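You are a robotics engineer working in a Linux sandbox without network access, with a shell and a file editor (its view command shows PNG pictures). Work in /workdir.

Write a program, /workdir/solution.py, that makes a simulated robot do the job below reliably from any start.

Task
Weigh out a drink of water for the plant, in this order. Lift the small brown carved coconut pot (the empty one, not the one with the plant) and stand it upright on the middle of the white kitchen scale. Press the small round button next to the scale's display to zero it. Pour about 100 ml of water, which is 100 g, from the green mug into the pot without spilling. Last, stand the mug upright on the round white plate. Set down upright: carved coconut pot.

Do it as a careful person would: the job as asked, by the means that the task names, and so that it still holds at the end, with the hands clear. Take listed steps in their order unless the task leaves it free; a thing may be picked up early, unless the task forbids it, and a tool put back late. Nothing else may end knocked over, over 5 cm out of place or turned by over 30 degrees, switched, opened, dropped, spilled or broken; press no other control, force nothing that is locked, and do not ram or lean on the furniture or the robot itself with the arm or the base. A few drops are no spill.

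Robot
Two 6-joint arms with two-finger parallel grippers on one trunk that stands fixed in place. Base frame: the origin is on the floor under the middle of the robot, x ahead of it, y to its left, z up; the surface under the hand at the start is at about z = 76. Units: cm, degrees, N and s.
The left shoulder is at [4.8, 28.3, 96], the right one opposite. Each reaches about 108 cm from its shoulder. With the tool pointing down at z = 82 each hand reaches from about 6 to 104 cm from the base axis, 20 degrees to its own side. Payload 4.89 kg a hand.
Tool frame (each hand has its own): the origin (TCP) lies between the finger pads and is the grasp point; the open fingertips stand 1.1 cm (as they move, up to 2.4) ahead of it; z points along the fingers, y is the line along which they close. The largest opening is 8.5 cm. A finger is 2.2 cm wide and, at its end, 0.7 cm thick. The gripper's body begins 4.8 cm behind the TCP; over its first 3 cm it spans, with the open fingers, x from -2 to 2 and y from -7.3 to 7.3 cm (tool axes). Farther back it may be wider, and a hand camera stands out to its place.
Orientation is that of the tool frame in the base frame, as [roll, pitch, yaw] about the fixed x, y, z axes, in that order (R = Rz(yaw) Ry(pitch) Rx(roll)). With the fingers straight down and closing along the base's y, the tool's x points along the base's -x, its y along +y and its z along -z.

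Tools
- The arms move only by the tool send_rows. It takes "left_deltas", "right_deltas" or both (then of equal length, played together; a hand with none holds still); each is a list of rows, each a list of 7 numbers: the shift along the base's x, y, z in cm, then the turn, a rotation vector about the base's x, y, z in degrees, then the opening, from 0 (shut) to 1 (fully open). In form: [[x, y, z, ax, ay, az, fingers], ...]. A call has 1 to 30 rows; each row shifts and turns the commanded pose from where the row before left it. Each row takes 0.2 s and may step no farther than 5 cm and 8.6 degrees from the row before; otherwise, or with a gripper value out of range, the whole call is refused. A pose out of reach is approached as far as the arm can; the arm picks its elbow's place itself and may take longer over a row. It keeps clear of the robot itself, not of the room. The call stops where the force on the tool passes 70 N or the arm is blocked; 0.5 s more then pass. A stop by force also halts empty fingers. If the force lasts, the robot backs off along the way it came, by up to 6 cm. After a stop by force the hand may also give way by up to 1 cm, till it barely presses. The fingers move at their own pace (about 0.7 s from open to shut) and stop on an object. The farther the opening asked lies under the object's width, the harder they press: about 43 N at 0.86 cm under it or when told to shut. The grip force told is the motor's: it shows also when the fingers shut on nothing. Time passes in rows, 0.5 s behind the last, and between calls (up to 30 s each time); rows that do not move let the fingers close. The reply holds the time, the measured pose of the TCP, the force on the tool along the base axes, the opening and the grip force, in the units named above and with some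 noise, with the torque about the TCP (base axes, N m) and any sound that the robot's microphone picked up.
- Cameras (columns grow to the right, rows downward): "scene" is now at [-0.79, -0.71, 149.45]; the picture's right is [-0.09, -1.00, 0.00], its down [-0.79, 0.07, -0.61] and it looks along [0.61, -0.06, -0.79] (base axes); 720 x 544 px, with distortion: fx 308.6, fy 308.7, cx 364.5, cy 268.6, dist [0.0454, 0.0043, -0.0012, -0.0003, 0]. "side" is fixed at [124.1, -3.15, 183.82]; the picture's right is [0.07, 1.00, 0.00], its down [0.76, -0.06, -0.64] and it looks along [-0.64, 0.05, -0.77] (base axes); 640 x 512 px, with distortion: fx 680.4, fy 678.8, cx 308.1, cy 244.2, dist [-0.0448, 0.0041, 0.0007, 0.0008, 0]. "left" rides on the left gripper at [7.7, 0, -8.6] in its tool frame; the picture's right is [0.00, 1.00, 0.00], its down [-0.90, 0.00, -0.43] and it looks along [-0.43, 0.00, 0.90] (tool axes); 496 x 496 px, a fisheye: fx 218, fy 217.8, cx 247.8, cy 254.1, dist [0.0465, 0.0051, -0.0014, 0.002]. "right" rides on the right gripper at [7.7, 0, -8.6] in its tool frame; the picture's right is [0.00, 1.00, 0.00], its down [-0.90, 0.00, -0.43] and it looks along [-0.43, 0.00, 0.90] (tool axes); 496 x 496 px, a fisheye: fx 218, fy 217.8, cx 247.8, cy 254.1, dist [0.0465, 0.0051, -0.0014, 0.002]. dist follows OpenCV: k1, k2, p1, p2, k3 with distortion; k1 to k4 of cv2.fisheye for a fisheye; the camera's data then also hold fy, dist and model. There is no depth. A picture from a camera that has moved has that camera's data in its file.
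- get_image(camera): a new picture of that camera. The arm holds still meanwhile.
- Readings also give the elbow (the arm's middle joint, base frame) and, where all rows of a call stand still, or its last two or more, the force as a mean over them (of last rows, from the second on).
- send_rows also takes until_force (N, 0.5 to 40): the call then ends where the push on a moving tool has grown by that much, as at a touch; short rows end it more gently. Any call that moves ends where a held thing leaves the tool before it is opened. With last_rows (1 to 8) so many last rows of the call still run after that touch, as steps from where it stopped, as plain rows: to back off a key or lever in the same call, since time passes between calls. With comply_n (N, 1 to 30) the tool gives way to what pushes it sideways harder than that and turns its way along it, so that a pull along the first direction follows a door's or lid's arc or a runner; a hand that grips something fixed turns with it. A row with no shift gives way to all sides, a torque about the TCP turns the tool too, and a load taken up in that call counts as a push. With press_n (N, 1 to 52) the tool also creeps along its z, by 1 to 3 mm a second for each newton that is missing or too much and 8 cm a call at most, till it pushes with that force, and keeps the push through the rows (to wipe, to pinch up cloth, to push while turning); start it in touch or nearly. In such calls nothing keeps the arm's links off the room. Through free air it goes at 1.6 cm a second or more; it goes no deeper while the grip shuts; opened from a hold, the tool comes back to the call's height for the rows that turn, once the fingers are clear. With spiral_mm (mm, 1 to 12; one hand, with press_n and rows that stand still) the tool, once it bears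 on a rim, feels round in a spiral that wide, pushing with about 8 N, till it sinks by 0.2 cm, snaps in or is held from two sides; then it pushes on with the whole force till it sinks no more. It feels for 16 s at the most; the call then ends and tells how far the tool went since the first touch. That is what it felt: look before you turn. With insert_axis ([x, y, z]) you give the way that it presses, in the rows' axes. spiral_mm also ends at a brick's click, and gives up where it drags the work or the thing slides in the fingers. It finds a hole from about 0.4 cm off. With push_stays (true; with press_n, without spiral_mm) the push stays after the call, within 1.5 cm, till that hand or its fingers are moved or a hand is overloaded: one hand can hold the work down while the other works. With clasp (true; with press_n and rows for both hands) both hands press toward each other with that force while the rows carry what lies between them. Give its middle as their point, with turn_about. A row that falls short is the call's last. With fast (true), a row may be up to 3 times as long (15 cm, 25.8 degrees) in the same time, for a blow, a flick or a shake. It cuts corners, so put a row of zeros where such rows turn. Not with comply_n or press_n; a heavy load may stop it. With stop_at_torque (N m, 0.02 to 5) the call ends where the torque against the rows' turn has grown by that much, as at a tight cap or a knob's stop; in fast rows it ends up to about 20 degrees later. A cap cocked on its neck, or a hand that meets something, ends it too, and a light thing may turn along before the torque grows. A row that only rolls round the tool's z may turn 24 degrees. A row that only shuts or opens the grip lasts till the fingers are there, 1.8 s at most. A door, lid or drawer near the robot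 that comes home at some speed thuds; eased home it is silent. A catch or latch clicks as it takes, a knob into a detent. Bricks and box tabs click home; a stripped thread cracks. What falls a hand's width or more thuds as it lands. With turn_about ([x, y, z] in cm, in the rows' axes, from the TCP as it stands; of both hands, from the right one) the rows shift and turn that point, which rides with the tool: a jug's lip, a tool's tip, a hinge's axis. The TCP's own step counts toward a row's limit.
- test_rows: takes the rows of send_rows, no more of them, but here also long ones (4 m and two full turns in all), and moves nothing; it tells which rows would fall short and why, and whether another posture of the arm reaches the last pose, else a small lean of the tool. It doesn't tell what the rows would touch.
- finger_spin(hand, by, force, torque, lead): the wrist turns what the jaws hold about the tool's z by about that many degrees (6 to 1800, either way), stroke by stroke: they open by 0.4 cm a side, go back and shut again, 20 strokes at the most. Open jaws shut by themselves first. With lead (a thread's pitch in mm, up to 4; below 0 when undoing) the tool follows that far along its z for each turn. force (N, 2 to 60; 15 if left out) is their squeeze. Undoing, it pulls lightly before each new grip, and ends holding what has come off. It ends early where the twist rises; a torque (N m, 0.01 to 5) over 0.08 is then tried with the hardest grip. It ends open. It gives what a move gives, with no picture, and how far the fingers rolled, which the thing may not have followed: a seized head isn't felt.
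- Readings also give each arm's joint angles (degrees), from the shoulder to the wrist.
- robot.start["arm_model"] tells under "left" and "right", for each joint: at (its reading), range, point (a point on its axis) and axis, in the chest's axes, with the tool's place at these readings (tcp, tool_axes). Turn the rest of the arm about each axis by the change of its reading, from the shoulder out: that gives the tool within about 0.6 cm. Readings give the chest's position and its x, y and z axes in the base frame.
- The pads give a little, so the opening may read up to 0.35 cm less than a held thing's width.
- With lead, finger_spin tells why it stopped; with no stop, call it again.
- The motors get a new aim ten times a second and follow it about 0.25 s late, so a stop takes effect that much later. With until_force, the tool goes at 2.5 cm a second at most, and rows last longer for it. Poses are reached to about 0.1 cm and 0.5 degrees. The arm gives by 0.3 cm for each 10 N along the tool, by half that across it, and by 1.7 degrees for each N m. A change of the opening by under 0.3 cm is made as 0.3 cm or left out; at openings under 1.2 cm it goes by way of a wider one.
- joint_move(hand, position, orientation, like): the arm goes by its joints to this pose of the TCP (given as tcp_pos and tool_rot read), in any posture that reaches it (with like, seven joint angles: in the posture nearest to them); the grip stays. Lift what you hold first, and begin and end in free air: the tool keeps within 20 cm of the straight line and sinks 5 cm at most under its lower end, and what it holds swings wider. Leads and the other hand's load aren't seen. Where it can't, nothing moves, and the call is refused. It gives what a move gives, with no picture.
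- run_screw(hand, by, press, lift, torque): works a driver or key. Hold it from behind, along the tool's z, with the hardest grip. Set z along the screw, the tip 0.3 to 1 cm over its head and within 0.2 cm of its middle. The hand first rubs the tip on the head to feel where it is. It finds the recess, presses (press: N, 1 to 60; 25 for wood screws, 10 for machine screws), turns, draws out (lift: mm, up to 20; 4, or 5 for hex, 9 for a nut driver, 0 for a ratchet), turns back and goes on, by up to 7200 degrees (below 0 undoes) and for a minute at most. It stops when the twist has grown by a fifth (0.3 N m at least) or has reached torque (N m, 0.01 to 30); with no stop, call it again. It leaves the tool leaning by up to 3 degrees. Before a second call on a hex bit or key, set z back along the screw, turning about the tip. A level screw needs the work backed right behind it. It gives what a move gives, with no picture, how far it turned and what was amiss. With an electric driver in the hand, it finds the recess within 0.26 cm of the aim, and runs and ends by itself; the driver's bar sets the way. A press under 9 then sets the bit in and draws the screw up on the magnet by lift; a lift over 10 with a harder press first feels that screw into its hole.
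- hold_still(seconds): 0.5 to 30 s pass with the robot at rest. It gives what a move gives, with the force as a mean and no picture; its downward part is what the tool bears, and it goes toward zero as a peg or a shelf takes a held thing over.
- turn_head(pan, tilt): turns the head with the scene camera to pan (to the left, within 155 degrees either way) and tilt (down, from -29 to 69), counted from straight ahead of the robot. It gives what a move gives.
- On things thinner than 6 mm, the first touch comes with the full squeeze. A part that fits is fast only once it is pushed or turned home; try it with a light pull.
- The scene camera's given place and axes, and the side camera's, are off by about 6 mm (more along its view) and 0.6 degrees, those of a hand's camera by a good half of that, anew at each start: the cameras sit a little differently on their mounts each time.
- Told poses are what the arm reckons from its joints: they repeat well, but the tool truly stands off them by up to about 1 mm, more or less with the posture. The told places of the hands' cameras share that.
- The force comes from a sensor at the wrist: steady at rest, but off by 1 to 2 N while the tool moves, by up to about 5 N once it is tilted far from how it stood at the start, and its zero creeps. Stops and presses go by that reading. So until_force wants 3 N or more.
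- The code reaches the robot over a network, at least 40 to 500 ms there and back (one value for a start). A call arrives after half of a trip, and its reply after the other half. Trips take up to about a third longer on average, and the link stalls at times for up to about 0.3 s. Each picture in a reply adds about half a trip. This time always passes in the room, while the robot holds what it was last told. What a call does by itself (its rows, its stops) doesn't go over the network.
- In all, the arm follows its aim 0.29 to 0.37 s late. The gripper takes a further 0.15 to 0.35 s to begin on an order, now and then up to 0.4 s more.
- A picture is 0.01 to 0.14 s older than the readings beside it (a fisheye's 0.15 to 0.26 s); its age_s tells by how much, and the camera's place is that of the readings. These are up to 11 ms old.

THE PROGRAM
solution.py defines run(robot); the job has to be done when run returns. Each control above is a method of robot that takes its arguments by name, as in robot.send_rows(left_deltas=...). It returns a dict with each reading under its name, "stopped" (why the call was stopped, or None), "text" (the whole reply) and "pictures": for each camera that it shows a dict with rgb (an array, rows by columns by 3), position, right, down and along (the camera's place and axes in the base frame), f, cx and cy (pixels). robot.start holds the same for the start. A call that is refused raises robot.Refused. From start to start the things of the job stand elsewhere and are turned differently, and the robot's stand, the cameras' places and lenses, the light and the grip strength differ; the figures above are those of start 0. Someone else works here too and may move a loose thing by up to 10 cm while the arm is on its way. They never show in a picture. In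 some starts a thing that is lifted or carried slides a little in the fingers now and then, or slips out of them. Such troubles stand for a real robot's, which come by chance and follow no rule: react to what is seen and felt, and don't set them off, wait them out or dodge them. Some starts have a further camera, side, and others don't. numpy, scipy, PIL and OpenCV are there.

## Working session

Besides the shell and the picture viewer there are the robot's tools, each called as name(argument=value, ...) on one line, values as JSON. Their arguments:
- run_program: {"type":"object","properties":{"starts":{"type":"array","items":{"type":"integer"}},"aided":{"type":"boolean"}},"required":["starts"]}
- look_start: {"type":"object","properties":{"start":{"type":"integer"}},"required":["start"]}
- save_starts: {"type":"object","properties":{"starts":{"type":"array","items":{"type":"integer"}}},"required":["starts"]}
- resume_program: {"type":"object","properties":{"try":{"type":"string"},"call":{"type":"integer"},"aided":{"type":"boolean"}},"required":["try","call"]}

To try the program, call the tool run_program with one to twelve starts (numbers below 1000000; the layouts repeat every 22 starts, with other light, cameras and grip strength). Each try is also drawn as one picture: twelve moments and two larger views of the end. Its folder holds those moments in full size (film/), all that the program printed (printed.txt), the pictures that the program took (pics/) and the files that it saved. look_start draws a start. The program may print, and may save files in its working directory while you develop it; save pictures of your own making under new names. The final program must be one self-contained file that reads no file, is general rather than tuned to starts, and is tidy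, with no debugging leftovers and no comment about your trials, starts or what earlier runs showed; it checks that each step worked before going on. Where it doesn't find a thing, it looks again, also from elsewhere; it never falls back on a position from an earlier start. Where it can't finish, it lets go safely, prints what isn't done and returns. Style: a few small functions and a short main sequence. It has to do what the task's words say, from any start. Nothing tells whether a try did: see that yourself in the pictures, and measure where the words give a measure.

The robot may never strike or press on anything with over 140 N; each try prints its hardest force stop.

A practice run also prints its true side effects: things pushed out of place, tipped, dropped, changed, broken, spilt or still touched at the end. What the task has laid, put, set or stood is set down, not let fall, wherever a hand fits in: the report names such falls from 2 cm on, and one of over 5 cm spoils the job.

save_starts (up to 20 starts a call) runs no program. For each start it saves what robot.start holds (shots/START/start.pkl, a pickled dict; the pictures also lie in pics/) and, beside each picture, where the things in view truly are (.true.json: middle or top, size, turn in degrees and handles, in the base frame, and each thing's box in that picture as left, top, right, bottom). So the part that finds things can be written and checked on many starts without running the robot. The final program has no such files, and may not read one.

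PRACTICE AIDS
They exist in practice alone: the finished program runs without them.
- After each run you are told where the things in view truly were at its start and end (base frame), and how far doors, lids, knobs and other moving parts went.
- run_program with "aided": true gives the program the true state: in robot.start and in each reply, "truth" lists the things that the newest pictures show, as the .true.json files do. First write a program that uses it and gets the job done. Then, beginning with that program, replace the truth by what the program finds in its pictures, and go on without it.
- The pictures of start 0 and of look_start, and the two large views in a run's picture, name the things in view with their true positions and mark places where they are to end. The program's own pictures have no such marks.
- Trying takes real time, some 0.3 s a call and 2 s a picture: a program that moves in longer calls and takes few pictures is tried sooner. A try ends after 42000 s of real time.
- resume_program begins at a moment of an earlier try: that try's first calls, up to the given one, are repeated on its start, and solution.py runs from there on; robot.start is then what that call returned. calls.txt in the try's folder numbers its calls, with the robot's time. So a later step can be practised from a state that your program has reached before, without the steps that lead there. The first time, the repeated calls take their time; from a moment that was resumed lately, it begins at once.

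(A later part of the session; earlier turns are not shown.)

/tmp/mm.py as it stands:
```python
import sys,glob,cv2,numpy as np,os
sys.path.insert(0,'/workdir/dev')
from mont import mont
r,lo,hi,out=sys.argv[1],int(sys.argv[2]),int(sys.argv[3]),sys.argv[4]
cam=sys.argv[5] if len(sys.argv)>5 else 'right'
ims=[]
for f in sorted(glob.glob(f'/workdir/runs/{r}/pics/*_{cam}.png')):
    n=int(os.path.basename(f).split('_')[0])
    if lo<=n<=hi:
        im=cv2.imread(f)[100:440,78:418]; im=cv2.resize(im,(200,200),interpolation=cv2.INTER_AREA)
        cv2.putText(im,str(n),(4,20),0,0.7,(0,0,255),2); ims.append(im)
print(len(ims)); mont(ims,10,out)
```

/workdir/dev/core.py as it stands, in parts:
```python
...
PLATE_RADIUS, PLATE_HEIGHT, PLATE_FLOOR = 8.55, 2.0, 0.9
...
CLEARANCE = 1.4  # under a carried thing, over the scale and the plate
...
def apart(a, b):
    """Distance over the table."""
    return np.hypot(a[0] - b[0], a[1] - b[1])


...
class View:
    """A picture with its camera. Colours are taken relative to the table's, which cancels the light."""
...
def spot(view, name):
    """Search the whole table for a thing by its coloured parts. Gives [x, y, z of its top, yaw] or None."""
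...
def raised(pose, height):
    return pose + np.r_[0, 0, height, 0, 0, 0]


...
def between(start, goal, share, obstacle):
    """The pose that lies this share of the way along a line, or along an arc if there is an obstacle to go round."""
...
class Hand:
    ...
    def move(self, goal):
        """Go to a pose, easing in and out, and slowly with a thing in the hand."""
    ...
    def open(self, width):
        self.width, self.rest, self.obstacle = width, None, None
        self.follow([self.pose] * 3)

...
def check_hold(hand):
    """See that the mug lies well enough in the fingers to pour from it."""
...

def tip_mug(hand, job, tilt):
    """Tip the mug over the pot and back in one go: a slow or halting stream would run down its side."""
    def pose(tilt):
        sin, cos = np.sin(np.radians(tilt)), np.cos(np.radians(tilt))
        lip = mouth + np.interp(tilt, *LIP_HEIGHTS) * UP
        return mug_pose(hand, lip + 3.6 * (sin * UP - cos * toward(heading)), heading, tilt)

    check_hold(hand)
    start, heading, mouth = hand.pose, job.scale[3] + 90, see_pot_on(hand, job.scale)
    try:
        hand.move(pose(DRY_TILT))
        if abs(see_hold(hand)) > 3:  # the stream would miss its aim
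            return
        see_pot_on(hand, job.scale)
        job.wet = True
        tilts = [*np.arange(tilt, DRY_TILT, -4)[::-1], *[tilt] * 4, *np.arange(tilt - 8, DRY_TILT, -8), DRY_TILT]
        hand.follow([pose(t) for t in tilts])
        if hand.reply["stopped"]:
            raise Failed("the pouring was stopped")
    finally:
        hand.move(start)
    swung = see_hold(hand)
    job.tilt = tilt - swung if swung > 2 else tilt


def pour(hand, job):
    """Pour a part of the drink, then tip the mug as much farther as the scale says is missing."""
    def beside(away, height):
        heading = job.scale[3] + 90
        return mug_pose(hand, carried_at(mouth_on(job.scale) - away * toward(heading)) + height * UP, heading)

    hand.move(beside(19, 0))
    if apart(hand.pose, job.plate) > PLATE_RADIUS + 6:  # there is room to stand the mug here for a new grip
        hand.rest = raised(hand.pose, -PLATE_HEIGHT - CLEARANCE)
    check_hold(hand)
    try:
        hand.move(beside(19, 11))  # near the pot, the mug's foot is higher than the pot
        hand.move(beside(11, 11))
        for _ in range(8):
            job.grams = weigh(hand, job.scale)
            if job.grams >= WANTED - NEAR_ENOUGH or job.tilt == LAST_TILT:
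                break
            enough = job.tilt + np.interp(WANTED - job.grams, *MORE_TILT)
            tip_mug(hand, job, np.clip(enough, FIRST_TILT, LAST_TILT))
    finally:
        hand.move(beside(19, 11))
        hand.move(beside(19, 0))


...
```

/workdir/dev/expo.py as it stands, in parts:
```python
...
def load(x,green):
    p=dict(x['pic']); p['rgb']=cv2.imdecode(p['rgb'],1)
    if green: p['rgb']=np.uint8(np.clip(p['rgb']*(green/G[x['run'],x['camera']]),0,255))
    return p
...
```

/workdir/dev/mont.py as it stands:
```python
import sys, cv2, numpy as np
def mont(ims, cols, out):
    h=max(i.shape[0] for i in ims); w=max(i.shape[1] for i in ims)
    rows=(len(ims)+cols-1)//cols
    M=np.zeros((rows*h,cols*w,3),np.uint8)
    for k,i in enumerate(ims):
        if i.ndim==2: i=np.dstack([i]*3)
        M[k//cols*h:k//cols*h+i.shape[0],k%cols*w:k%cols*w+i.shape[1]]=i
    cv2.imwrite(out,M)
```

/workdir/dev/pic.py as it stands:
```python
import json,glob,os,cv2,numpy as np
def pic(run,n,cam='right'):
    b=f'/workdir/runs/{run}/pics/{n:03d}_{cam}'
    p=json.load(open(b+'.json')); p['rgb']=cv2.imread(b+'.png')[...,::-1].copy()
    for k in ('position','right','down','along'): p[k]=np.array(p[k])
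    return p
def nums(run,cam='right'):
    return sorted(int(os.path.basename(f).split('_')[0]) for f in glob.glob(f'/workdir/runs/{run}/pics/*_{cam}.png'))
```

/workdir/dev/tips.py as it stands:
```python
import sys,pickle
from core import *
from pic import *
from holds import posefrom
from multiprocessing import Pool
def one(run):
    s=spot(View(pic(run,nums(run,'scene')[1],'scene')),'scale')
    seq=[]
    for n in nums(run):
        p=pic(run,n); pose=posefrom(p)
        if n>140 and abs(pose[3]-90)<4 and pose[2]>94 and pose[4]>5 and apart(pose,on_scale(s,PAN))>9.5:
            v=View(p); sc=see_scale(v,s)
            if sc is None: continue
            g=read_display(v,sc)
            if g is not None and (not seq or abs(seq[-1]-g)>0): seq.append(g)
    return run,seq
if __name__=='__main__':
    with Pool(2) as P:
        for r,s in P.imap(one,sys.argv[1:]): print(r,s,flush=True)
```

run_program(starts=[179,180,181,182,183,184,173,176])

```text
start 179: the program ran to its end; ended at 379 s after 224 calls; force stops 0; side effects: none; picture: runs/048_start179/film.png
truly, at the start (base frame, cm): carved coconut bowl middle [63.8, 15.2, 82.3], turned 180.0 degrees; kitchen scale pan top [66.8, -10.0, 77.8], turned -90.0 degrees; kitchen scale tare button middle [56.4, -15.5, 77.9], slid to -0.0 (shut 0.0, open 0.2); mug middle [42.5, -10.7, 80.3], turned -165.0 degrees; dessert plate middle [36.4, -32.1, 77.0], turned 178.0 degrees; jade plant middle [61.0, 27.5, 85.4], turned 180.0 degrees
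truly, at the end (base frame, cm): carved coconut bowl middle [67.0, -9.9, 83.7], turned -174.0 degrees; kitchen scale pan top [66.8, -10.0, 77.8], turned -90.0 degrees; kitchen scale tare button middle [56.4, -15.5, 77.9], slid to -0.0 (shut 0.0, open 0.2); mug middle [37.7, -32.6, 81.1], turned -23.0 degrees; dessert plate middle [36.4, -32.1, 77.0], turned 178.0 degrees; jade plant middle [61.0, 27.5, 85.4], turned 180.0 degrees
truly, parts that move: kitchen scale tare button slides from 0 (shut) to 2 (open) mm: -0 at the start, -0 to 1.1 on the way, -0 at the end
had 0 g, tipped to 60.0, counted 60.0
had 65 g, tipped to 64.6, counted 64.6
had 87 g, tipped to 66.4, counted 66.4
Done: the pot holds 97 g of water.

start 180: the program ran to its end; ended at 370 s after 227 calls; force stops 0; side effects: none; picture: runs/048_start180/film.png
truly, at the start (base frame, cm): carved coconut bowl middle [58.8, 20.2, 82.3], turned 180.0 degrees; kitchen scale pan top [61.8, -5.0, 77.8], turned -90.0 degrees; kitchen scale tare button middle [51.4, -10.5, 77.9], slid to -0.0 (shut 0.0, open 0.2); mug middle [30.0, 8.8, 80.3], turned -46.0 degrees; dessert plate middle [35.4, -34.0, 77.0], turned -88.0 degrees; jade plant middle [56.0, 32.5, 85.4], turned 180.0 degrees; glass table mat middle [65.0, 27.3, 76.2], turned 180.0 degrees; lighter middle [68.6, 28.5, 76.9], turned -138.0 degrees; kitchen scale middle [60.0, -5.0, 76.9], turned -90.0 degrees
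truly, at the end (base frame, cm): carved coconut bowl middle [62.0, -4.4, 83.7], turned -176.0 degrees; kitchen scale pan top [61.8, -5.0, 77.8], turned -90.0 degrees; kitchen scale tare button middle [51.4, -10.5, 77.9], slid to -0.0 (shut 0.0, open 0.2); mug middle [35.3, -35.3, 81.1], turned -96.0 degrees; dessert plate middle [35.4, -34.0, 77.0], turned -88.0 degrees; jade plant middle [56.0, 32.5, 85.4], turned 180.0 degrees
truly, parts that move: kitchen scale tare button slides from 0 (shut) to 2 (open) mm: -0 at the start, -0 to 1.5 on the way, -0 at the end
had 0 g, tipped to 60.0, counted 60.0
had 64 g, tipped to 64.8, counted 64.8
had 90 g, tipped to 65.8, counted 65.8
Done: the pot holds 98 g of water.

start 181: the program ran to its end; ended at 425 s after 277 calls; force stops 0; side effects: used saucer was pushed out of place; picture: runs/048_start181/film.png
truly, at the start (base frame, cm): carved coconut bowl middle [63.8, 10.2, 82.3], turned -180.0 degrees; kitchen scale pan top [66.8, -15.0, 77.8], turned -90.0 degrees; kitchen scale tare button middle [56.4, -20.5, 77.9], slid to -0.0 (shut 0.0, open 0.2); mug middle [40.6, 1.4, 80.3], turned -50.0 degrees; dessert plate middle [35.0, -26.7, 77.0], turned 35.0 degrees; jade plant middle [61.0, 22.5, 85.4], turned -180.0 degrees; glass table mat middle [70.0, 17.3, 76.2], turned -180.0 degrees; lighter middle [73.6, 18.5, 76.9], turned -138.0 degrees
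truly, at the end (base frame, cm): carved coconut bowl middle [67.3, -15.4, 83.7], turned 173.0 degrees; kitchen scale pan top [66.8, -15.0, 77.8], turned -90.0 degrees; kitchen scale tare button middle [56.4, -20.5, 77.9], slid to -0.0 (shut 0.0, open 0.2); mug middle [32.8, -34.4, 81.1], turned -96.0 degrees; dessert plate middle [33.0, -32.9, 77.0], turned -3.0 degrees; jade plant middle [61.0, 22.5, 85.4], turned -180.0 degrees
truly, parts that move: kitchen scale tare button slides from 0 (shut) to 2 (open) mm: -0 at the start, -0 to 1.1 on the way, -0 at the end
had 0 g, tipped to 60.0, counted 60.0
had 70 g, tipped to 63.6, counted 60.0
had 76 g, tipped to 64.8, counted 64.8
Done: the pot holds 95 g of water.

start 182: the program ran to its end; ended at 310 s after 220 calls; force stops 0; side effects: none; picture: runs/048_start182/film.png
truly, at the start (base frame, cm): carved coconut bowl middle [63.8, 10.2, 82.3], turned 180.0 degrees; kitchen scale pan top [66.8, -15.0, 77.8], turned -90.0 degrees; kitchen scale tare button middle [56.4, -20.5, 77.9], slid to -0.0 (shut 0.0, open 0.2); mug middle [40.4, -16.9, 80.3], turned 26.0 degrees; dessert plate middle [47.8, -37.6, 77.0], turned -73.0 degrees; jade plant middle [61.0, 22.5, 85.4], turned 180.0 degrees; glass table mat middle [70.0, 17.3, 76.2], turned 180.0 degrees; lighter middle [73.6, 18.5, 76.9], turned -138.0 degrees; kitchen scale middle [65.0, -15.0, 76.9], turned -90.0 degrees
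truly, at the end (base frame, cm): carved coconut bowl middle [67.1, -14.6, 83.7], turned -170.0 degrees; kitchen scale pan top [66.8, -15.0, 77.8], turned -90.0 degrees; kitchen scale tare button middle [56.4, -20.5, 77.9], slid to -0.0 (shut 0.0, open 0.2); mug middle [49.0, -38.3, 81.1], turned -30.0 degrees; dessert plate middle [47.8, -37.6, 77.0], turned -73.0 degrees; jade plant middle [61.0, 22.5, 85.4], turned 180.0 degrees
truly, parts that move: kitchen scale tare button slides from 0 (shut) to 2 (open) mm: -0 at the start, -0 to 1.3 on the way, -0 at the end
had 0 g, tipped to 60.0, counted 60.0
had 59 g, tipped to 65.9, counted 65.9
had 90 g, tipped to 66.8, counted 66.8
Done: the pot holds 99 g of water.

start 183: the program ran to its end; ended at 332 s after 221 calls; force stops 0; side effects: none; picture: runs/048_start183/film.png
truly, at the start (base frame, cm): carved coconut bowl middle [63.8, 15.2, 82.3], turned 180.0 degrees; kitchen scale pan top [66.8, -10.0, 77.8], turned -90.0 degrees; kitchen scale tare button middle [56.4, -15.5, 77.9], slid to -0.0 (shut 0.0, open 0.2); mug middle [31.1, 3.0, 80.3], turned -166.0 degrees; dessert plate middle [39.8, -20.8, 77.0], turned 54.0 degrees; kitchen scale middle [65.0, -10.0, 76.9], turned -90.0 degrees; jade plant middle [61.0, 27.5, 85.4], turned 180.0 degrees
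truly, at the end (base frame, cm): carved coconut bowl middle [66.8, -9.7, 83.7], turned -174.0 degrees; kitchen scale pan top [66.8, -10.0, 77.8], turned -90.0 degrees; kitchen scale tare button middle [56.4, -15.5, 77.9], slid to -0.0 (shut 0.0, open 0.2); mug middle [41.1, -21.3, 81.1], turned -24.0 degrees; dessert plate middle [39.8, -20.8, 77.0], turned 54.0 degrees; jade plant middle [61.0, 27.5, 85.4], turned 180.0 degrees
truly, parts that move: kitchen scale tare button slides from 0 (shut) to 2 (open) mm: -0 at the start, -0 to 1.5 on the way, -0 at the end
had 0 g, tipped to 60.0, counted 60.0
had 60 g, tipped to 65.7, counted 65.7
had 88 g, tipped to 67.1, counted 67.1
Done: the pot holds 100 g of water.

start 184: the program ran to its end; ended at 427 s after 227 calls; force stops 0; side effects: none; picture: runs/048_start184/film.png
truly, at the start (base frame, cm): carved coconut bowl middle [63.8, 15.2, 82.3], turned 180.0 degrees; kitchen scale pan top [66.8, -10.0, 77.8], turned -90.0 degrees; kitchen scale tare button middle [56.4, -15.5, 77.9], slid to -0.0 (shut 0.0, open 0.2); mug middle [44.3, 2.5, 80.3], turned 172.0 degrees; dessert plate middle [50.4, -38.8, 77.0], turned 14.0 degrees; jade plant middle [61.0, 27.5, 85.4], turned 180.0 degrees
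truly, at the end (base frame, cm): carved coconut bowl middle [67.1, -9.6, 83.7], turned -175.0 degrees; kitchen scale pan top [66.8, -10.0, 77.8], turned -90.0 degrees; kitchen scale tare button middle [56.4, -15.5, 77.9], slid to -0.0 (shut 0.0, open 0.2); mug middle [51.7, -39.5, 81.1], turned -24.0 degrees; dessert plate middle [50.4, -38.8, 77.0], turned 14.0 degrees; jade plant middle [61.0, 27.5, 85.4], turned 180.0 degrees
truly, parts that move: kitchen scale tare button slides from 0 (shut) to 2 (open) mm: -0 at the start, -0 to 1.1 on the way, -0 at the end
had 0 g, tipped to 60.0, counted 57.5
had 50 g, tipped to 65.3, counted 65.3
had 90 g, tipped to 66.2, counted 63.0
Done: the pot holds 100 g of water.

start 173: the program ran to its end; ended at 326 s after 229 calls; force stops 0; side effects: none; picture: runs/048_start173/film.png
truly, at the start (base frame, cm): carved coconut bowl middle [63.8, 20.2, 82.3], turned 180.0 degrees; kitchen scale pan top [66.8, -5.0, 77.8], turned -90.0 degrees; kitchen scale tare button middle [56.4, -10.5, 77.9], slid to -0.0 (shut 0.0, open 0.2); mug middle [46.4, 9.0, 80.3], turned 91.0 degrees; dessert plate middle [41.2, -6.8, 77.0], turned 178.0 degrees; jade plant middle [61.0, 32.5, 85.4], turned 180.0 degrees; kitchen scale middle [65.0, -5.0, 76.9], turned -90.0 degrees
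truly, at the end (base frame, cm): carved coconut bowl middle [67.3, -5.4, 83.7], turned 171.0 degrees; kitchen scale pan top [66.8, -5.0, 77.8], turned -90.0 degrees; kitchen scale tare button middle [56.4, -10.5, 77.9], slid to -0.0 (shut 0.0, open 0.2); mug middle [42.5, -7.3, 81.1], turned -22.0 degrees; dessert plate middle [41.2, -6.8, 77.0], turned 178.0 degrees; jade plant middle [61.0, 32.5, 85.4], turned 180.0 degrees
truly, parts that move: kitchen scale tare button slides from 0 (shut) to 2 (open) mm: -0 at the start, -0 to 1.4 on the way, -0 at the end
had 0 g, tipped to 60.0, counted 60.0
had 62 g, tipped to 65.3, counted 65.3
had 87 g, tipped to 67.0, counted 67.0
Done: the pot holds 100 g of water.

start 176: the program ran to its end; ended at 395 s after 225 calls; force stops 0; side effects: none; picture: runs/048_start176/film.png
truly, at the start (base frame, cm): carved coconut bowl middle [63.8, 15.2, 82.3], turned 180.0 degrees; kitchen scale pan top [66.8, -10.0, 77.8], turned -90.0 degrees; kitchen scale tare button middle [56.4, -15.5, 77.9], slid to -0.0 (shut 0.0, open 0.2); mug middle [47.9, 7.9, 80.3], turned 69.0 degrees; dessert plate middle [36.0, -12.2, 77.0], turned 26.0 degrees; jade plant middle [61.0, 27.5, 85.4], turned 180.0 degrees
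truly, at the end (base frame, cm): carved coconut bowl middle [67.2, -9.6, 83.7], turned -177.0 degrees; kitchen scale pan top [66.8, -10.0, 77.8], turned -90.0 degrees; kitchen scale tare button middle [56.4, -15.5, 77.9], slid to -0.0 (shut 0.0, open 0.2); mug middle [37.3, -12.7, 81.1], turned -24.0 degrees; dessert plate middle [36.0, -12.2, 77.0], turned 26.0 degrees; jade plant middle [61.0, 27.5, 85.4], turned 180.0 degrees
truly, parts that move: kitchen scale tare button slides from 0 (shut) to 2 (open) mm: -0 at the start, -0 to 1.5 on the way, -0 at the end
had 0 g, tipped to 60.0, counted 60.0
had 63 g, tipped to 65.1, counted 61.5
had 90 g, tipped to 62.4, counted 60.2
Done: the pot holds 92 g of water.
```

```bash
cd /workdir/dev; cp core.py ../solution.py; python3 holds.py /tmp/h.pkl 048_start181; python3 - <<'E'
import pickle
for r,o in pickle.load(open('/tmp/h.pkl','rb')).items():
    for e in o:
        if e[0]>215: print(e)
E
sed -n 205,277p ../runs/048_start181/calls.txt | tr '\n' ';'; python3 /tmp/mm.py 048_start181 215 400 /tmp/x.png
```

```text
(217, [64.8, -26.0, 96.6, 89.9, 19.5, -0.0], ([0.01, -0.16, 2.41], 20.0))
(220, [66.8, -26.0, 96.5, 89.9, 19.5, -0.0], ([0.0, -0.17, 2.4], 20.2))
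(222, [66.8, -26.0, 96.5, 89.9, 19.5, -0.0], ([0.01, -0.17, 2.4], 20.0))
(225, [67.3, -19.7, 98.0, 89.8, -10.4, -0.4], ([0.04, -0.17, 2.4], 19.3))
(227, [67.3, -19.7, 98.0, 89.8, -10.4, -0.4], ([0.03, -0.17, 2.4], 19.5))
(232, [66.7, -25.9, 96.6, 90.0, 19.1, 0.1], ([-0.01, -0.16, 2.39], 20.7))
(234, [66.7, -25.9, 96.6, 90.0, 19.1, 0.1], ([-0.01, -0.16, 2.39], 20.6))
(237, [64.8, -25.9, 96.5, 90.0, 19.1, 0.1], ([-0.01, -0.16, 2.4], 20.6))
(241, [66.7, -26.0, 96.6, 90.0, 19.1, 0.1], ([-0.0, -0.16, 2.4], 20.4))
(243, [66.7, -26.0, 96.6, 90.0, 19.1, 0.1], ([-0.01, -0.16, 2.4], 20.4))
(246, [67.3, -19.7, 98.0, 89.9, -9.9, -0.2], ([0.01, -0.17, 2.39], 20.0))
(248, [67.3, -19.7, 98.0, 90.0, -9.9, -0.2], ([0.02, -0.17, 2.39], 19.8))
(252, [66.7, -25.9, 96.5, 90.0, 18.7, 0.1], ([-0.03, -0.17, 2.3], 16.2))
(254, [66.7, -25.9, 96.5, 90.0, 18.7, 0.1], ([-0.03, -0.17, 2.3], 16.3))
(258, [64.7, -25.9, 96.5, 90.0, 18.8, 0.2], ([-0.02, -0.17, 2.3], 16.0))
(261, [66.6, -26.0, 96.5, 90.0, 18.7, 0.1], ([-0.03, -0.17, 2.3], 16.2))
(263, [66.6, -26.0, 96.5, 90.0, 18.7, 0.1], ([-0.03, -0.17, 2.3], 16.2))
(266, [67.3, -19.6, 98.1, 89.9, -13.5, -0.2], ([-0.01, -0.17, 2.31], 15.4))
(268, [67.3, -19.6, 98.1, 89.9, -13.5, -0.2], ([-0.01, -0.17, 2.32], 15.2))
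(273, [66.6, -25.9, 96.4, 89.9, 18.8, 0.2], ([-0.04, -0.17, 2.29], 16.3))
(275, [66.6, -25.9, 96.4, 89.9, 18.8, 0.3], ([-0.04, -0.17, 2.3], 16.2))
(278, [64.6, -25.9, 96.4, 89.8, 18.8, 0.3], ([-0.04, -0.16, 2.3], 16.1))
(283, [66.8, -33.9, 85.7, 90.0, 15.8, -0.1], ([-0.04, -0.17, 2.29], 16.1))
(287, [35.5, -26.5, 85.7, 119.9, 15.8, 0.1], ([-0.13, -0.16, 2.0], 12.9))
(293, [34.1, -32.5, 85.7, 119.8, 16.0, -0.0], ([-0.13, -0.17, 2.0], 12.9))
(296, [33.0, -32.8, 85.7, 120.3, 15.5, 0.1], ([-0.13, -0.16, 2.0], 12.9))
(298, [33.0, -32.8, 85.7, 120.3, 15.5, 0.1], ([-0.13, -0.16, 2.0], 12.8))
(305, [33.6, -33.8, 89.3, 119.8, 12.8, 0.2], None)
(312, [71.7, -14.8, 100.7, -179.9, -0.0, -0.5], None)
205 316.0 s send_rows;206 317.2 s hold_still;207 317.4 s get_image;208 318.7 s hold_still;209 318.9 s get_image;210 321.4 s send_rows;211 322.6 s hold_still;212 322.8 s get_image;213 324.1 s hold_still;214 324.2 s get_image;215 328.8 s send_rows;216 331.2 s send_rows;217 332.4 s hold_still;218 332.6 s get_image;219 333.9 s hold_still;220 334.1 s get_image;221 336.1 s send_rows;222 337.3 s hold_still;223 337.5 s get_image;224 339.6 s send_rows;225 340.8 s hold_still;226 340.9 s get_image;227 342.2 s hold_still;228 342.4 s get_image;229 345.0 s send_rows;230 346.2 s hold_still;231 346.3 s get_image;232 347.6 s hold_still;233 347.8 s get_image;234 352.4 s send_rows;235 354.8 s send_rows;236 356.0 s hold_still;237 356.1 s get_image;238 357.5 s hold_still;239 357.6 s get_image;240 359.7 s send_rows;241 360.9 s hold_still;242 361.1 s get_image;243 363.2 s send_rows;244 365.6 s send_rows;245 368.4 s send_rows;246 369.6 s hold_still;247 369.8 s get_image;248 375.5 s send_rows;249 376.7 s hold_still;250 376.9 s get_image;251 382.6 s send_rows;252 384.0 s turn_head;253 384.2 s get_image;254 389.9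 s send_rows;255 391.1 s hold_still;256 391.3 s get_image;257 393.0 s send_rows;258 394.2 s hold_still;259 394.4 s get_image;260 395.7 s hold_still;261 395.9 s get_image;262 397.6 s send_rows;263 400.7 s send_rows;264 402.5 s send_rows;265 404.3 s send_rows;266 405.5 s hold_still;267 405.7 s get_image;268 407.2 s send_rows;269 409.1 s send_rows;270 410.9 s send_rows;271 414.1 s send_rows;272 417.3 s send_rows;273 418.5 s hold_still;274 418.6 s get_image;275 420.2 s send_rows;276 422.0 s send_rows;277 425.2 s send_rows;29
```

View /tmp/x.png

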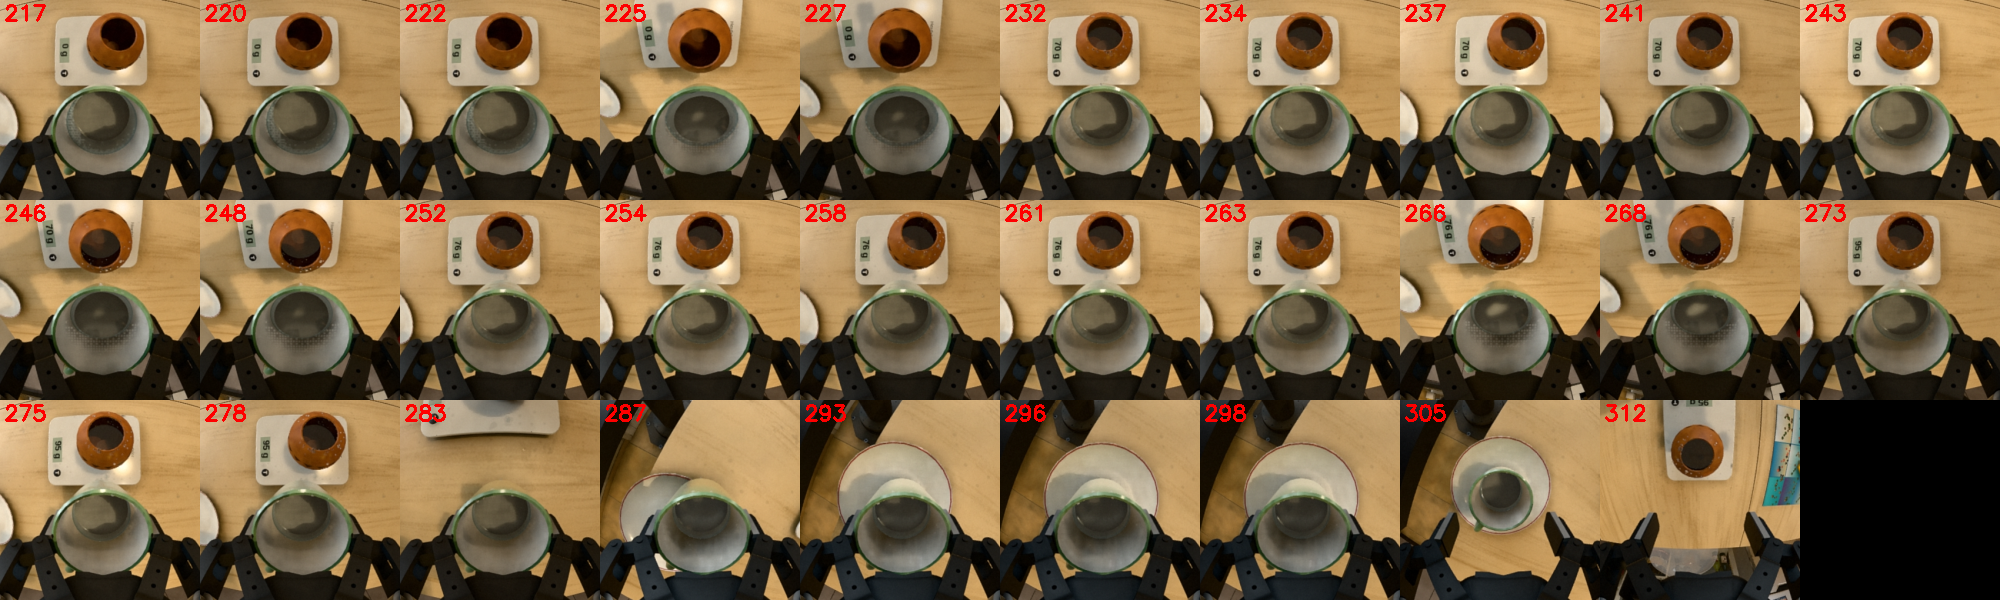

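```bash
cd /workdir/dev; python3 - <<'E'
from core import *
from pic import *
import pickle
r='048_start181'
for n in nums(r,'scene'):
    v=View(pic(r,n,'scene')); print(n,spot(v,'plate'),spot(v,'mug'),spot(v,'pot'))
for n in nums(r):
    if n>100: print(n,spot(View(pic(r,n)),'plate'),end='; ')
print()
for r,o in pickle.load(open('/tmp/h.pkl','rb')).items():
    for e in o:
        if e[0]<=215: print(e)
E
python3 /tmp/mm.py 048_start181 100 216 /tmp/x.png
```

```text
0 [ 35.5 -26.5  78.    0. ] [39.5  2.5 84.5  0. ] [63.5 10.5 88.6  0. ]
3 [ 35.5 -26.5  78.    0. ] [39.5  2.5 84.5  0. ] [63.5 10.5 88.6  0. ]
31 [ 35.5 -26.5  78.    0. ] [39.5  2.5 84.5  0. ] [63.5 10.5 88.6  0. ]
59 [ 35.5 -26.5  78.    0. ] [39.5  2.5 84.5  0. ] [63.5 10.5 88.6  0. ]
61 [ 35.5 -26.5  78.    0. ] [39.5  2.5 84.5  0. ] [63.5 10.5 88.6  0. ]
63 [ 35.5 -26.5  78.    0. ] [39.5  2.5 84.5  0. ] [63.5 10.5 88.6  0. ]
65 [ 35.5 -26.5  78.    0. ] [39.5  2.5 84.5  0. ] [63.5 10.5 88.6  0. ]
130 [ 35.5 -26.5  78.    0. ] [39.5  2.5 84.5  0. ] [ 69.  -15.5  88.6   0. ]
178 [ 34.  -32.5  78.    0. ] [ 67.5 -33.5  84.5   0. ] [ 69.  -15.5  88.6   0. ]
290 [ 34.  -32.5  78.    0. ] [ 71.5 -35.   84.5   0. ] [ 69.5 -15.   88.6   0. ]
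105 None; 110 None; 114 None; 118 None; 128 None; 135 [ 35.5 -26.5  78.    0. ]; 141 [ 35.5 -26.5  78.    0. ]; 146 [ 35.5 -25.5  78.    0. ]; 153 None; 156 None; 161 None; 176 None; 183 None; 189 [ 34. -34.  78.   0.]; 195 None; 203 None; 206 None; 209 None; 214 [ 34.  -33.5  78.    0. ]; 217 [ 34.  -33.5  78.    0. ]; 220 [ 34.  -33.5  78.    0. ]; 222 [ 34.  -33.5  78.    0. ]; 225 [ 33. -33.  78.   0.]; 227 [ 33. -33.  78.   0.]; 232 [ 34.  -33.5  78.    0. ]; 234 [ 34.  -33.5  78.    0. ]; 237 [ 34.  -33.5  78.    0. ]; 241 [ 34.  -33.5  78.    0. ]; 243 [ 34.  -33.5  78.    0. ]; 246 [ 33. -33.  78.   0.]; 248 [ 33. -33.  78.   0.]; 252 [ 34.  -33.5  78.    0. ]; 254 [ 34.  -33.5  78.    0. ]; 258 [ 34.  -33.5  78.    0. ]; 261 [ 34.  -33.5  78.    0. ]; 263 [ 34.  -33.5  78.    0. ]; 266 [ 33. -33.  78.   0.]; 268 [ 33. -33.  78.   0.]; 273 [ 34.  -33.5  78.    0. ]; 275 [ 34.  -33.5  78.    0. ]; 278 [ 34.  -33.5  78.    0. ]; 283 None; 287 None; 293 None; 296 None; 298 None; 305 None; 312 None; 
(153, [39.8, 2.5, 81.9, 166.8, 25.2, -0.1], ([0.09, -0.16, 2.64], 25.5))
(156, [39.9, 2.5, 85.3, 166.8, 25.2, -0.1], ([0.09, -0.16, 2.64], 25.7))
(161, [66.6, -34.3, 85.4, 89.7, 24.3, 1.2], ([0.59, -0.16, -0.79], 23.5))
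(176, [71.7, -14.9, 100.7, 180.0, -0.0, 0.2], None)
(183, [73.4, -33.4, 96.4, -180.0, 0.1, -0.1], None)
(189, [66.8, -39.0, 93.6, 89.7, 25.2, 0.3], None)
(195, [66.9, -36.0, 87.1, 91.3, 25.2, -0.1], ([2.49, -0.12, -2.55], 24.7))
(203, [66.8, -33.6, 82.0, 90.0, 25.1, -0.1], ([0.07, -0.17, 2.62], 25.5))
(206, [66.8, -33.6, 85.3, 89.8, 25.1, 0.3], ([0.01, -0.16, 2.42], 19.7))
(209, [66.8, -33.9, 85.5, 89.9, 19.6, 0.0], ([0.01, -0.16, 2.41], 20.0))
(214, [66.8, -26.0, 96.5, 89.9, 19.5, -0.1], ([0.0, -0.17, 2.4], 20.2))
19
```

View /tmp/x.png

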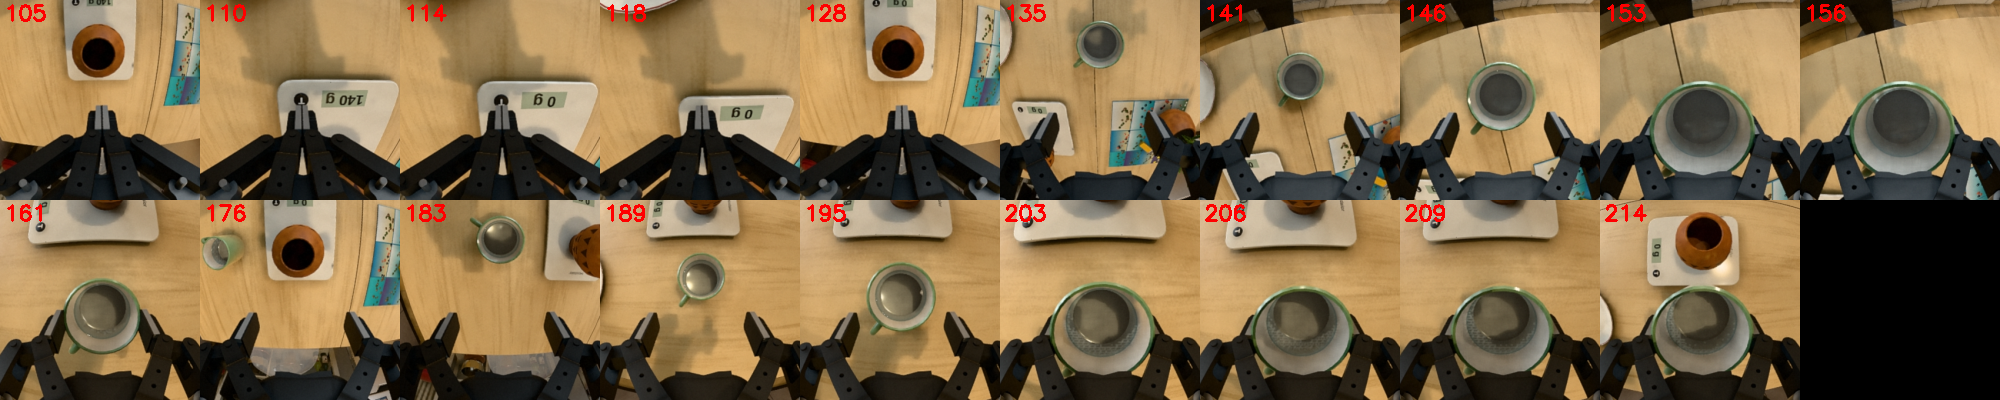

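```bash
cd /workdir/dev; cp core.py core_v8.py; python3 - <<'E'
s=open('core.py').read()
def rep(a,b,n=1):
    global s
    assert s.count(a)==n,(a,s.count(a)); s=s.replace(a,b)
rep('''    hand.move(beside(19, 0))
    if apart(hand.pose, job.plate) > PLATE_RADIUS + 6:  # there is room to stand the mug here for a new grip
        hand.rest = raised(hand.pose, -PLATE_HEIGHT - CLEARANCE)
    check_hold(hand)
    try:
''','''    carry_mug(hand, job, beside(19, 0))
    try:
''')
rep('''def tip_mug(hand, job, tilt):
''','''def carry_mug(hand, job, goal):
    """Carry the mug low, and near the plate in short legs: if it slid down unseen, it would shove the plate along."""
    shares = np.linspace(0, 1, 2 + int(apart(hand.pose, goal) / 4))[1:-1]
    way = [between(hand.pose, goal, share, hand.obstacle) for share in shares]
    for pose in [pose for pose in way if apart(pose, job.plate) < PLATE_RADIUS + 10] + [goal]:
        hand.move(pose)
        if apart(pose, job.plate) > PLATE_RADIUS + 6:  # there is room to stand the mug here for a new grip
            hand.rest = raised(pose, -PLATE_HEIGHT - CLEARANCE)
        check_hold(hand)


def tip_mug(hand, job, tilt):
''')
open('core.py','w').write(s)
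E
awk 'length>120' core.py; cp core.py ../solution.py; python3 -m py_compile ../solution.py && echo ok
```

```text
ok
```

run_program(starts=[181,186,118,140,176,187,185,173])

```text
start 181: the program ran to its end; ended at 338 s after 221 calls; force stops 0; side effects: none; picture: runs/049_start181/film.png
truly, at the start (base frame, cm): carved coconut bowl middle [63.8, 10.2, 82.3], turned -180.0 degrees; kitchen scale pan top [66.8, -15.0, 77.8], turned -90.0 degrees; kitchen scale tare button middle [56.4, -20.5, 77.9], slid to -0.0 (shut 0.0, open 0.2); mug middle [40.6, 1.4, 80.3], turned -50.0 degrees; dessert plate middle [35.0, -26.7, 77.0], turned 35.0 degrees; jade plant middle [61.0, 22.5, 85.4], turned -180.0 degrees; glass table mat middle [70.0, 17.3, 76.2], turned -180.0 degrees; lighter middle [73.6, 18.5, 76.9], turned -138.0 degrees
truly, at the end (base frame, cm): carved coconut bowl middle [67.0, -14.7, 83.7], turned -175.0 degrees; kitchen scale pan top [66.8, -15.0, 77.8], turned -90.0 degrees; kitchen scale tare button middle [56.4, -20.5, 77.9], slid to -0.0 (shut 0.0, open 0.2); mug middle [34.8, -28.1, 81.1], turned -96.0 degrees; dessert plate middle [35.0, -26.7, 77.0], turned 35.0 degrees; jade plant middle [61.0, 22.5, 85.4], turned -180.0 degrees
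truly, parts that move: kitchen scale tare button slides from 0 (shut) to 2 (open) mm: -0 at the start, -0 to 1.1 on the way, -0 at the end
Done: the pot holds 102 g of water.

start 186: the program ran to its end; ended at 313 s after 224 calls; force stops 0; side effects: none; picture: runs/049_start186/film.png
truly, at the start (base frame, cm): carved coconut bowl middle [63.8, 15.2, 82.3], turned 180.0 degrees; kitchen scale pan top [66.8, -10.0, 77.8], turned -90.0 degrees; kitchen scale tare button middle [56.4, -15.5, 77.9], slid to -0.0 (shut 0.0, open 0.2); mug middle [46.2, 4.2, 80.3], turned 95.0 degrees; dessert plate middle [54.3, -37.1, 77.0], turned -58.0 degrees; jade plant middle [61.0, 27.5, 85.4], turned 180.0 degrees; glass table mat middle [70.0, 22.3, 76.2], turned 180.0 degrees; lighter middle [73.6, 23.5, 76.9], turned -138.0 degrees
truly, at the end (base frame, cm): carved coconut bowl middle [67.0, -9.9, 83.7], turned -169.0 degrees; kitchen scale pan top [66.8, -10.0, 77.8], turned -90.0 degrees; kitchen scale tare button middle [56.4, -15.5, 77.9], slid to -0.0 (shut 0.0, open 0.2); mug middle [55.5, -37.6, 81.1], turned -21.0 degrees; dessert plate middle [54.3, -37.1, 77.0], turned -58.0 degrees; jade plant middle [61.0, 27.5, 85.4], turned 180.0 degrees
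truly, parts that move: kitchen scale tare button slides from 0 (shut) to 2 (open) mm: -0 at the start, -0 to 1.3 on the way, -0 at the end
Done: the pot holds 103 g of water.

start 118: the program ran to its end; ended at 346 s after 238 calls; force stops 0; side effects: none; picture: runs/049_start118/film.png
truly, at the start (base frame, cm): carved coconut bowl middle [63.8, 15.2, 82.3], turned 180.0 degrees; kitchen scale pan top [66.8, -10.0, 77.8], turned -90.0 degrees; kitchen scale tare button middle [56.4, -15.5, 77.9], slid to -0.0 (shut 0.0, open 0.2); mug middle [44.3, 2.5, 80.3], turned 172.0 degrees; dessert plate middle [50.4, -38.8, 77.0], turned 14.0 degrees; jade plant middle [61.0, 27.5, 85.4], turned 180.0 degrees
truly, at the end (base frame, cm): carved coconut bowl middle [66.9, -9.8, 83.7], turned -170.0 degrees; kitchen scale pan top [66.8, -10.0, 77.8], turned -90.0 degrees; kitchen scale tare button middle [56.4, -15.5, 77.9], slid to -0.0 (shut 0.0, open 0.2); mug middle [51.7, -39.4, 81.1], turned -24.0 degrees; dessert plate middle [50.4, -38.8, 77.0], turned 14.0 degrees; jade plant middle [61.0, 27.5, 85.4], turned 180.0 degrees
truly, parts that move: kitchen scale tare button slides from 0 (shut) to 2 (open) mm: -0 at the start, -0 to 1.1 on the way, -0 at the end
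Done: the pot holds 103 g of water.

start 140: the program ran to its end; ended at 474 s after 330 calls; force stops 0; side effects: none; picture: runs/049_start140/film.png
truly, at the start (base frame, cm): carved coconut bowl middle [63.8, 15.2, 82.3], turned 180.0 degrees; kitchen scale pan top [66.8, -10.0, 77.8], turned -90.0 degrees; kitchen scale tare button middle [56.4, -15.5, 77.9], slid to -0.0 (shut 0.0, open 0.2); mug middle [44.3, 2.5, 80.3], turned 172.0 degrees; dessert plate middle [50.4, -38.8, 77.0], turned 14.0 degrees; jade plant middle [61.0, 27.5, 85.4], turned 180.0 degrees
truly, at the end (base frame, cm): carved coconut bowl middle [67.1, -9.9, 83.7], turned -168.0 degrees; kitchen scale pan top [66.8, -10.0, 77.8], turned -90.0 degrees; kitchen scale tare button middle [56.4, -15.5, 77.9], slid to -0.0 (shut 0.0, open 0.2); mug middle [50.3, -40.3, 81.1], turned -96.0 degrees; dessert plate middle [50.4, -38.8, 77.0], turned 14.0 degrees; jade plant middle [61.0, 27.5, 85.4], turned 180.0 degrees
truly, parts that move: kitchen scale tare button slides from 0 (shut) to 2 (open) mm: -0 at the start, -0 to 1.2 on the way, -0 at the end
Done: the pot holds 96 g of water.

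start 176: the program ran to its end; ended at 476 s after 282 calls; force stops 0; side effects: none; picture: runs/049_start176/film.png
truly, at the start (base frame, cm): carved coconut bowl middle [63.8, 15.2, 82.3], turned 180.0 degrees; kitchen scale pan top [66.8, -10.0, 77.8], turned -90.0 degrees; kitchen scale tare button middle [56.4, -15.5, 77.9], slid to -0.0 (shut 0.0, open 0.2); mug middle [47.9, 7.9, 80.3], turned 69.0 degrees; dessert plate middle [36.0, -12.2, 77.0], turned 26.0 degrees; jade plant middle [61.0, 27.5, 85.4], turned 180.0 degrees
truly, at the end (base frame, cm): carved coconut bowl middle [67.0, -9.8, 83.7], turned -177.0 degrees; kitchen scale pan top [66.8, -10.0, 77.8], turned -90.0 degrees; kitchen scale tare button middle [56.4, -15.5, 77.9], slid to -0.0 (shut 0.0, open 0.2); mug middle [37.3, -12.8, 81.1], turned -24.0 degrees; dessert plate middle [36.0, -12.2, 77.0], turned 26.0 degrees; jade plant middle [61.0, 27.5, 85.4], turned 180.0 degrees
truly, parts that move: kitchen scale tare button slides from 0 (shut) to 2 (open) mm: -0 at the start, -0 to 1.5 on the way, -0 at the end
Done: the pot holds 93 g of water.

start 187: the program ran to its end; ended at 339 s after 226 calls; force stops 0; side effects: none; picture: runs/049_start187/film.png
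truly, at the start (base frame, cm): carved coconut bowl middle [63.8, 20.2, 82.3], turned 180.0 degrees; kitchen scale pan top [66.8, -5.0, 77.8], turned -90.0 degrees; kitchen scale tare button middle [56.4, -10.5, 77.9], slid to -0.0 (shut 0.0, open 0.2); mug middle [31.6, 9.7, 80.3], turned 93.0 degrees; dessert plate middle [38.0, -22.2, 77.0], turned 27.0 degrees; jade plant middle [61.0, 32.5, 85.4], turned 180.0 degrees
truly, at the end (base frame, cm): carved coconut bowl middle [66.9, -4.8, 83.7], turned -173.0 degrees; kitchen scale pan top [66.8, -5.0, 77.8], turned -90.0 degrees; kitchen scale tare button middle [56.4, -10.5, 77.9], slid to -0.0 (shut 0.0, open 0.2); mug middle [39.3, -22.9, 81.1], turned -24.0 degrees; dessert plate middle [38.0, -22.2, 77.0], turned 27.0 degrees; jade plant middle [61.0, 32.5, 85.4], turned 180.0 degrees
truly, parts that move: kitchen scale tare button slides from 0 (shut) to 2 (open) mm: -0 at the start, -0 to 1.4 on the way, -0 at the end
Done: the pot holds 98 g of water.

start 185: the program ran to its end; ended at 410 s after 276 calls; force stops 0; side effects: none; picture: runs/049_start185/film.png
truly, at the start (base frame, cm): carved coconut bowl middle [63.8, 20.2, 82.3], turned -180.0 degrees; kitchen scale pan top [66.8, -5.0, 77.8], turned -90.0 degrees; kitchen scale tare button middle [56.4, -10.5, 77.9], slid to -0.0 (shut 0.0, open 0.2); mug middle [42.8, 8.7, 80.3], turned -9.0 degrees; dessert plate middle [53.7, -24.8, 77.0], turned -177.0 degrees; jade plant middle [61.0, 32.5, 85.4], turned -180.0 degrees
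truly, at the end (base frame, cm): carved coconut bowl middle [66.9, -4.9, 83.7], turned -155.0 degrees; kitchen scale pan top [66.8, -5.0, 77.8], turned -90.0 degrees; kitchen scale tare button middle [56.4, -10.5, 77.9], slid to -0.0 (shut 0.0, open 0.2); mug middle [54.4, -26.1, 81.1], turned -62.0 degrees; dessert plate middle [53.7, -24.8, 77.0], turned -177.0 degrees; jade plant middle [61.0, 32.5, 85.4], turned -180.0 degrees
truly, parts that move: kitchen scale tare button slides from 0 (shut) to 2 (open) mm: -0 at the start, -0 to 1.2 on the way, -0 at the end
Not done: the pot holds 111 g of water.

start 173: the program ran to its end; ended at 321 s after 226 calls; force stops 0; side effects: none; picture: runs/049_start173/film.png
truly, at the start (base frame, cm): carved coconut bowl middle [63.8, 20.2, 82.3], turned 180.0 degrees; kitchen scale pan top [66.8, -5.0, 77.8], turned -90.0 degrees; kitchen scale tare button middle [56.4, -10.5, 77.9], slid to -0.0 (shut 0.0, open 0.2); mug middle [46.4, 9.0, 80.3], turned 91.0 degrees; dessert plate middle [41.2, -6.8, 77.0], turned 178.0 degrees; jade plant middle [61.0, 32.5, 85.4], turned 180.0 degrees; kitchen scale middle [65.0, -5.0, 76.9], turned -90.0 degrees
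truly, at the end (base frame, cm): carved coconut bowl middle [67.0, -4.9, 83.7], turned -172.0 degrees; kitchen scale pan top [66.8, -5.0, 77.8], turned -90.0 degrees; kitchen scale tare button middle [56.4, -10.5, 77.9], slid to -0.0 (shut 0.0, open 0.2); mug middle [42.5, -7.3, 81.1], turned -22.0 degrees; dessert plate middle [41.2, -6.8, 77.0], turned 178.0 degrees; jade plant middle [61.0, 32.5, 85.4], turned 180.0 degrees
truly, parts that move: kitchen scale tare button slides from 0 (shut) to 2 (open) mm: -0 at the start, -0 to 1.4 on the way, -0 at the end
Done: the pot holds 102 g of water.
```

```bash
cd /workdir/dev; python3 tips.py 049_start185 049_start176 049_start140; python3 holds.py /tmp/h.pkl 049_start185 049_start176 049_start140 >/dev/null; python3 - <<'E'
import pickle
for r,o in pickle.load(open('/tmp/h.pkl','rb')).items():
    print(r,' '.join(f"{n}:z{p[2]:.0f}L{p[4]:.0f}:{h[1]:.1f}/{h[0][2]:.1f}" if h else f'{n}:-' for n,p,h in o))
E
python3 /tmp/mm.py 049_start185 140 400 /tmp/x.png
```

```text
049_start185 [0, 50, 111]
049_start176 [0, 60, 84, 85, 87, 93]
049_start140 [0, 27, 96]
049_start185 205:z82L25:26.0/3.2 209:z85L26:26.4/3.2 212:z85L26:25.5/3.2 215:z85L26:25.4/3.2 218:z85L26:25.4/3.2 222:z85L26:25.2/3.2 225:z85L26:25.0/3.2 228:z85L26:24.8/3.2 231:z85L27:25.2/3.2 234:z85L26:25.3/3.2 239:z96L25:25.4/3.2 242:z96L25:25.5/3.2 245:z96L25:25.3/3.2 247:z96L25:25.3/3.2 250:z97L-4:25.4/3.2 253:z97L-4:25.2/3.2 257:z96L25:23.8/3.1 259:z96L25:23.9/3.1 262:z96L25:23.7/3.1 265:z96L25:23.7/3.1 267:z96L25:23.6/3.1 271:z98L-6:22.7/3.1 273:z98L-6:22.7/3.1 277:z96L25:23.9/3.1 279:z96L25:23.6/3.1 282:z96L25:23.6/3.1 288:z85L24:22.9/3.1 291:z85L23:22.8/3.1 294:z85L23:23.0/3.1 296:z85L23:23.1/3.1 302:- 309:-
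049_start176 158:z82L25:25.2/3.3 161:z85L25:25.0/3.3 164:z85L25:25.1/3.3 168:z85L25:24.9/3.3 171:z85L25:25.2/3.3 174:z85L25:25.1/3.3 178:z85L25:25.5/3.3 181:z85L25:25.1/3.3 184:z85L25:23.2/3.2 189:z96L23:23.6/3.2 192:z96L23:23.6/3.2 195:z96L23:23.6/3.2 197:z96L23:23.5/3.2 201:z98L-6:23.5/3.2 203:z98L-6:23.2/3.2 207:z96L23:23.6/3.2 210:z96L23:23.8/3.2 213:z96L23:23.8/3.2 216:z96L23:23.8/3.2 218:z96L23:23.6/3.2 222:z98L-6:20.9/3.1 224:z98L-6:20.9/3.1 228:z96L23:9.9/2.5 230:z96L23:9.8/2.5 234:z96L23:9.6/2.5 237:z96L23:9.8/2.5 239:z96L23:9.7/2.5 242:z98L-20:9.3/2.5 244:z98L-20:9.3/2.5 249:z96L23:9.7/2.5 251:z96L23:9.8/2.5 254:z96L23:9.6/2.5 257:z96L23:9.6/2.5 259:z96L23:9.7/2.5 262:z98L-20:9.4/2.5 265:z98L-20:9.5/2.5 269:z96L23:9.8/2.5 271:z96L23:9.7/2.5 274:z96L23:9.6/2.5 277:z96L23:9.7/2.5 280:z96L23:9.6/2.5 283:z98L-20:9.4/2.5 285:z98L-20:9.4/2.5 289:z96L23:7.1/2.3 291:z96L23:7.0/2.3 295:z96L23:6.9/2.4 300:z86L7:7.0/2.3 303:z86L7:5.8/1.7 307:z86L7:5.8/1.7 313:- 321:-
049_start140 152:z82L25:24.8/2.6 155:z85L25:24.8/2.6 159:z85L25:11.0/2.2 162:z85L25:11.2/2.1 165:z85L25:6.4/1.9 182:- 189:- 192:- 197:- 203:- 210:z82L25:25.2/2.3 213:z85L25:25.6/2.3 216:z85L25:25.7/2.3 219:z85L25:25.7/2.3 222:z85L25:25.7/2.3 226:z85L26:25.5/2.3 229:z85L25:25.3/2.3 233:z96L25:12.2/2.0 236:z96L25:12.2/2.0 240:z96L25:12.0/2.0 242:z96L25:12.2/2.0 245:z98L-18:12.2/2.0 247:z98L-18:12.2/2.0 251:z96L25:4.6/1.8 254:z96L25:4.5/1.8 257:z96L25:4.4/1.8 260:z96L25:4.5/1.8 276:- 284:- 287:- 291:- 297:- 305:z82L25:25.7/2.3 308:z85L26:26.0/2.3 311:z85L26:25.2/2.3 316:z96L25:25.7/2.3 319:z96L25:25.3/2.3 322:z96L25:25.3/2.3 324:z96L25:25.5/2.3 327:z98L-5:25.4/2.3 329:z98L-5:25.6/2.3 334:z96L25:25.5/2.3 336:z96L25:25.4/2.3 339:z96L25:25.4/2.3 344:z85L25:25.2/2.3 347:z85L25:16.3/1.9 350:z85L25:16.2/1.9 353:z85L25:16.2/1.9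 359:- 367:-
41
```

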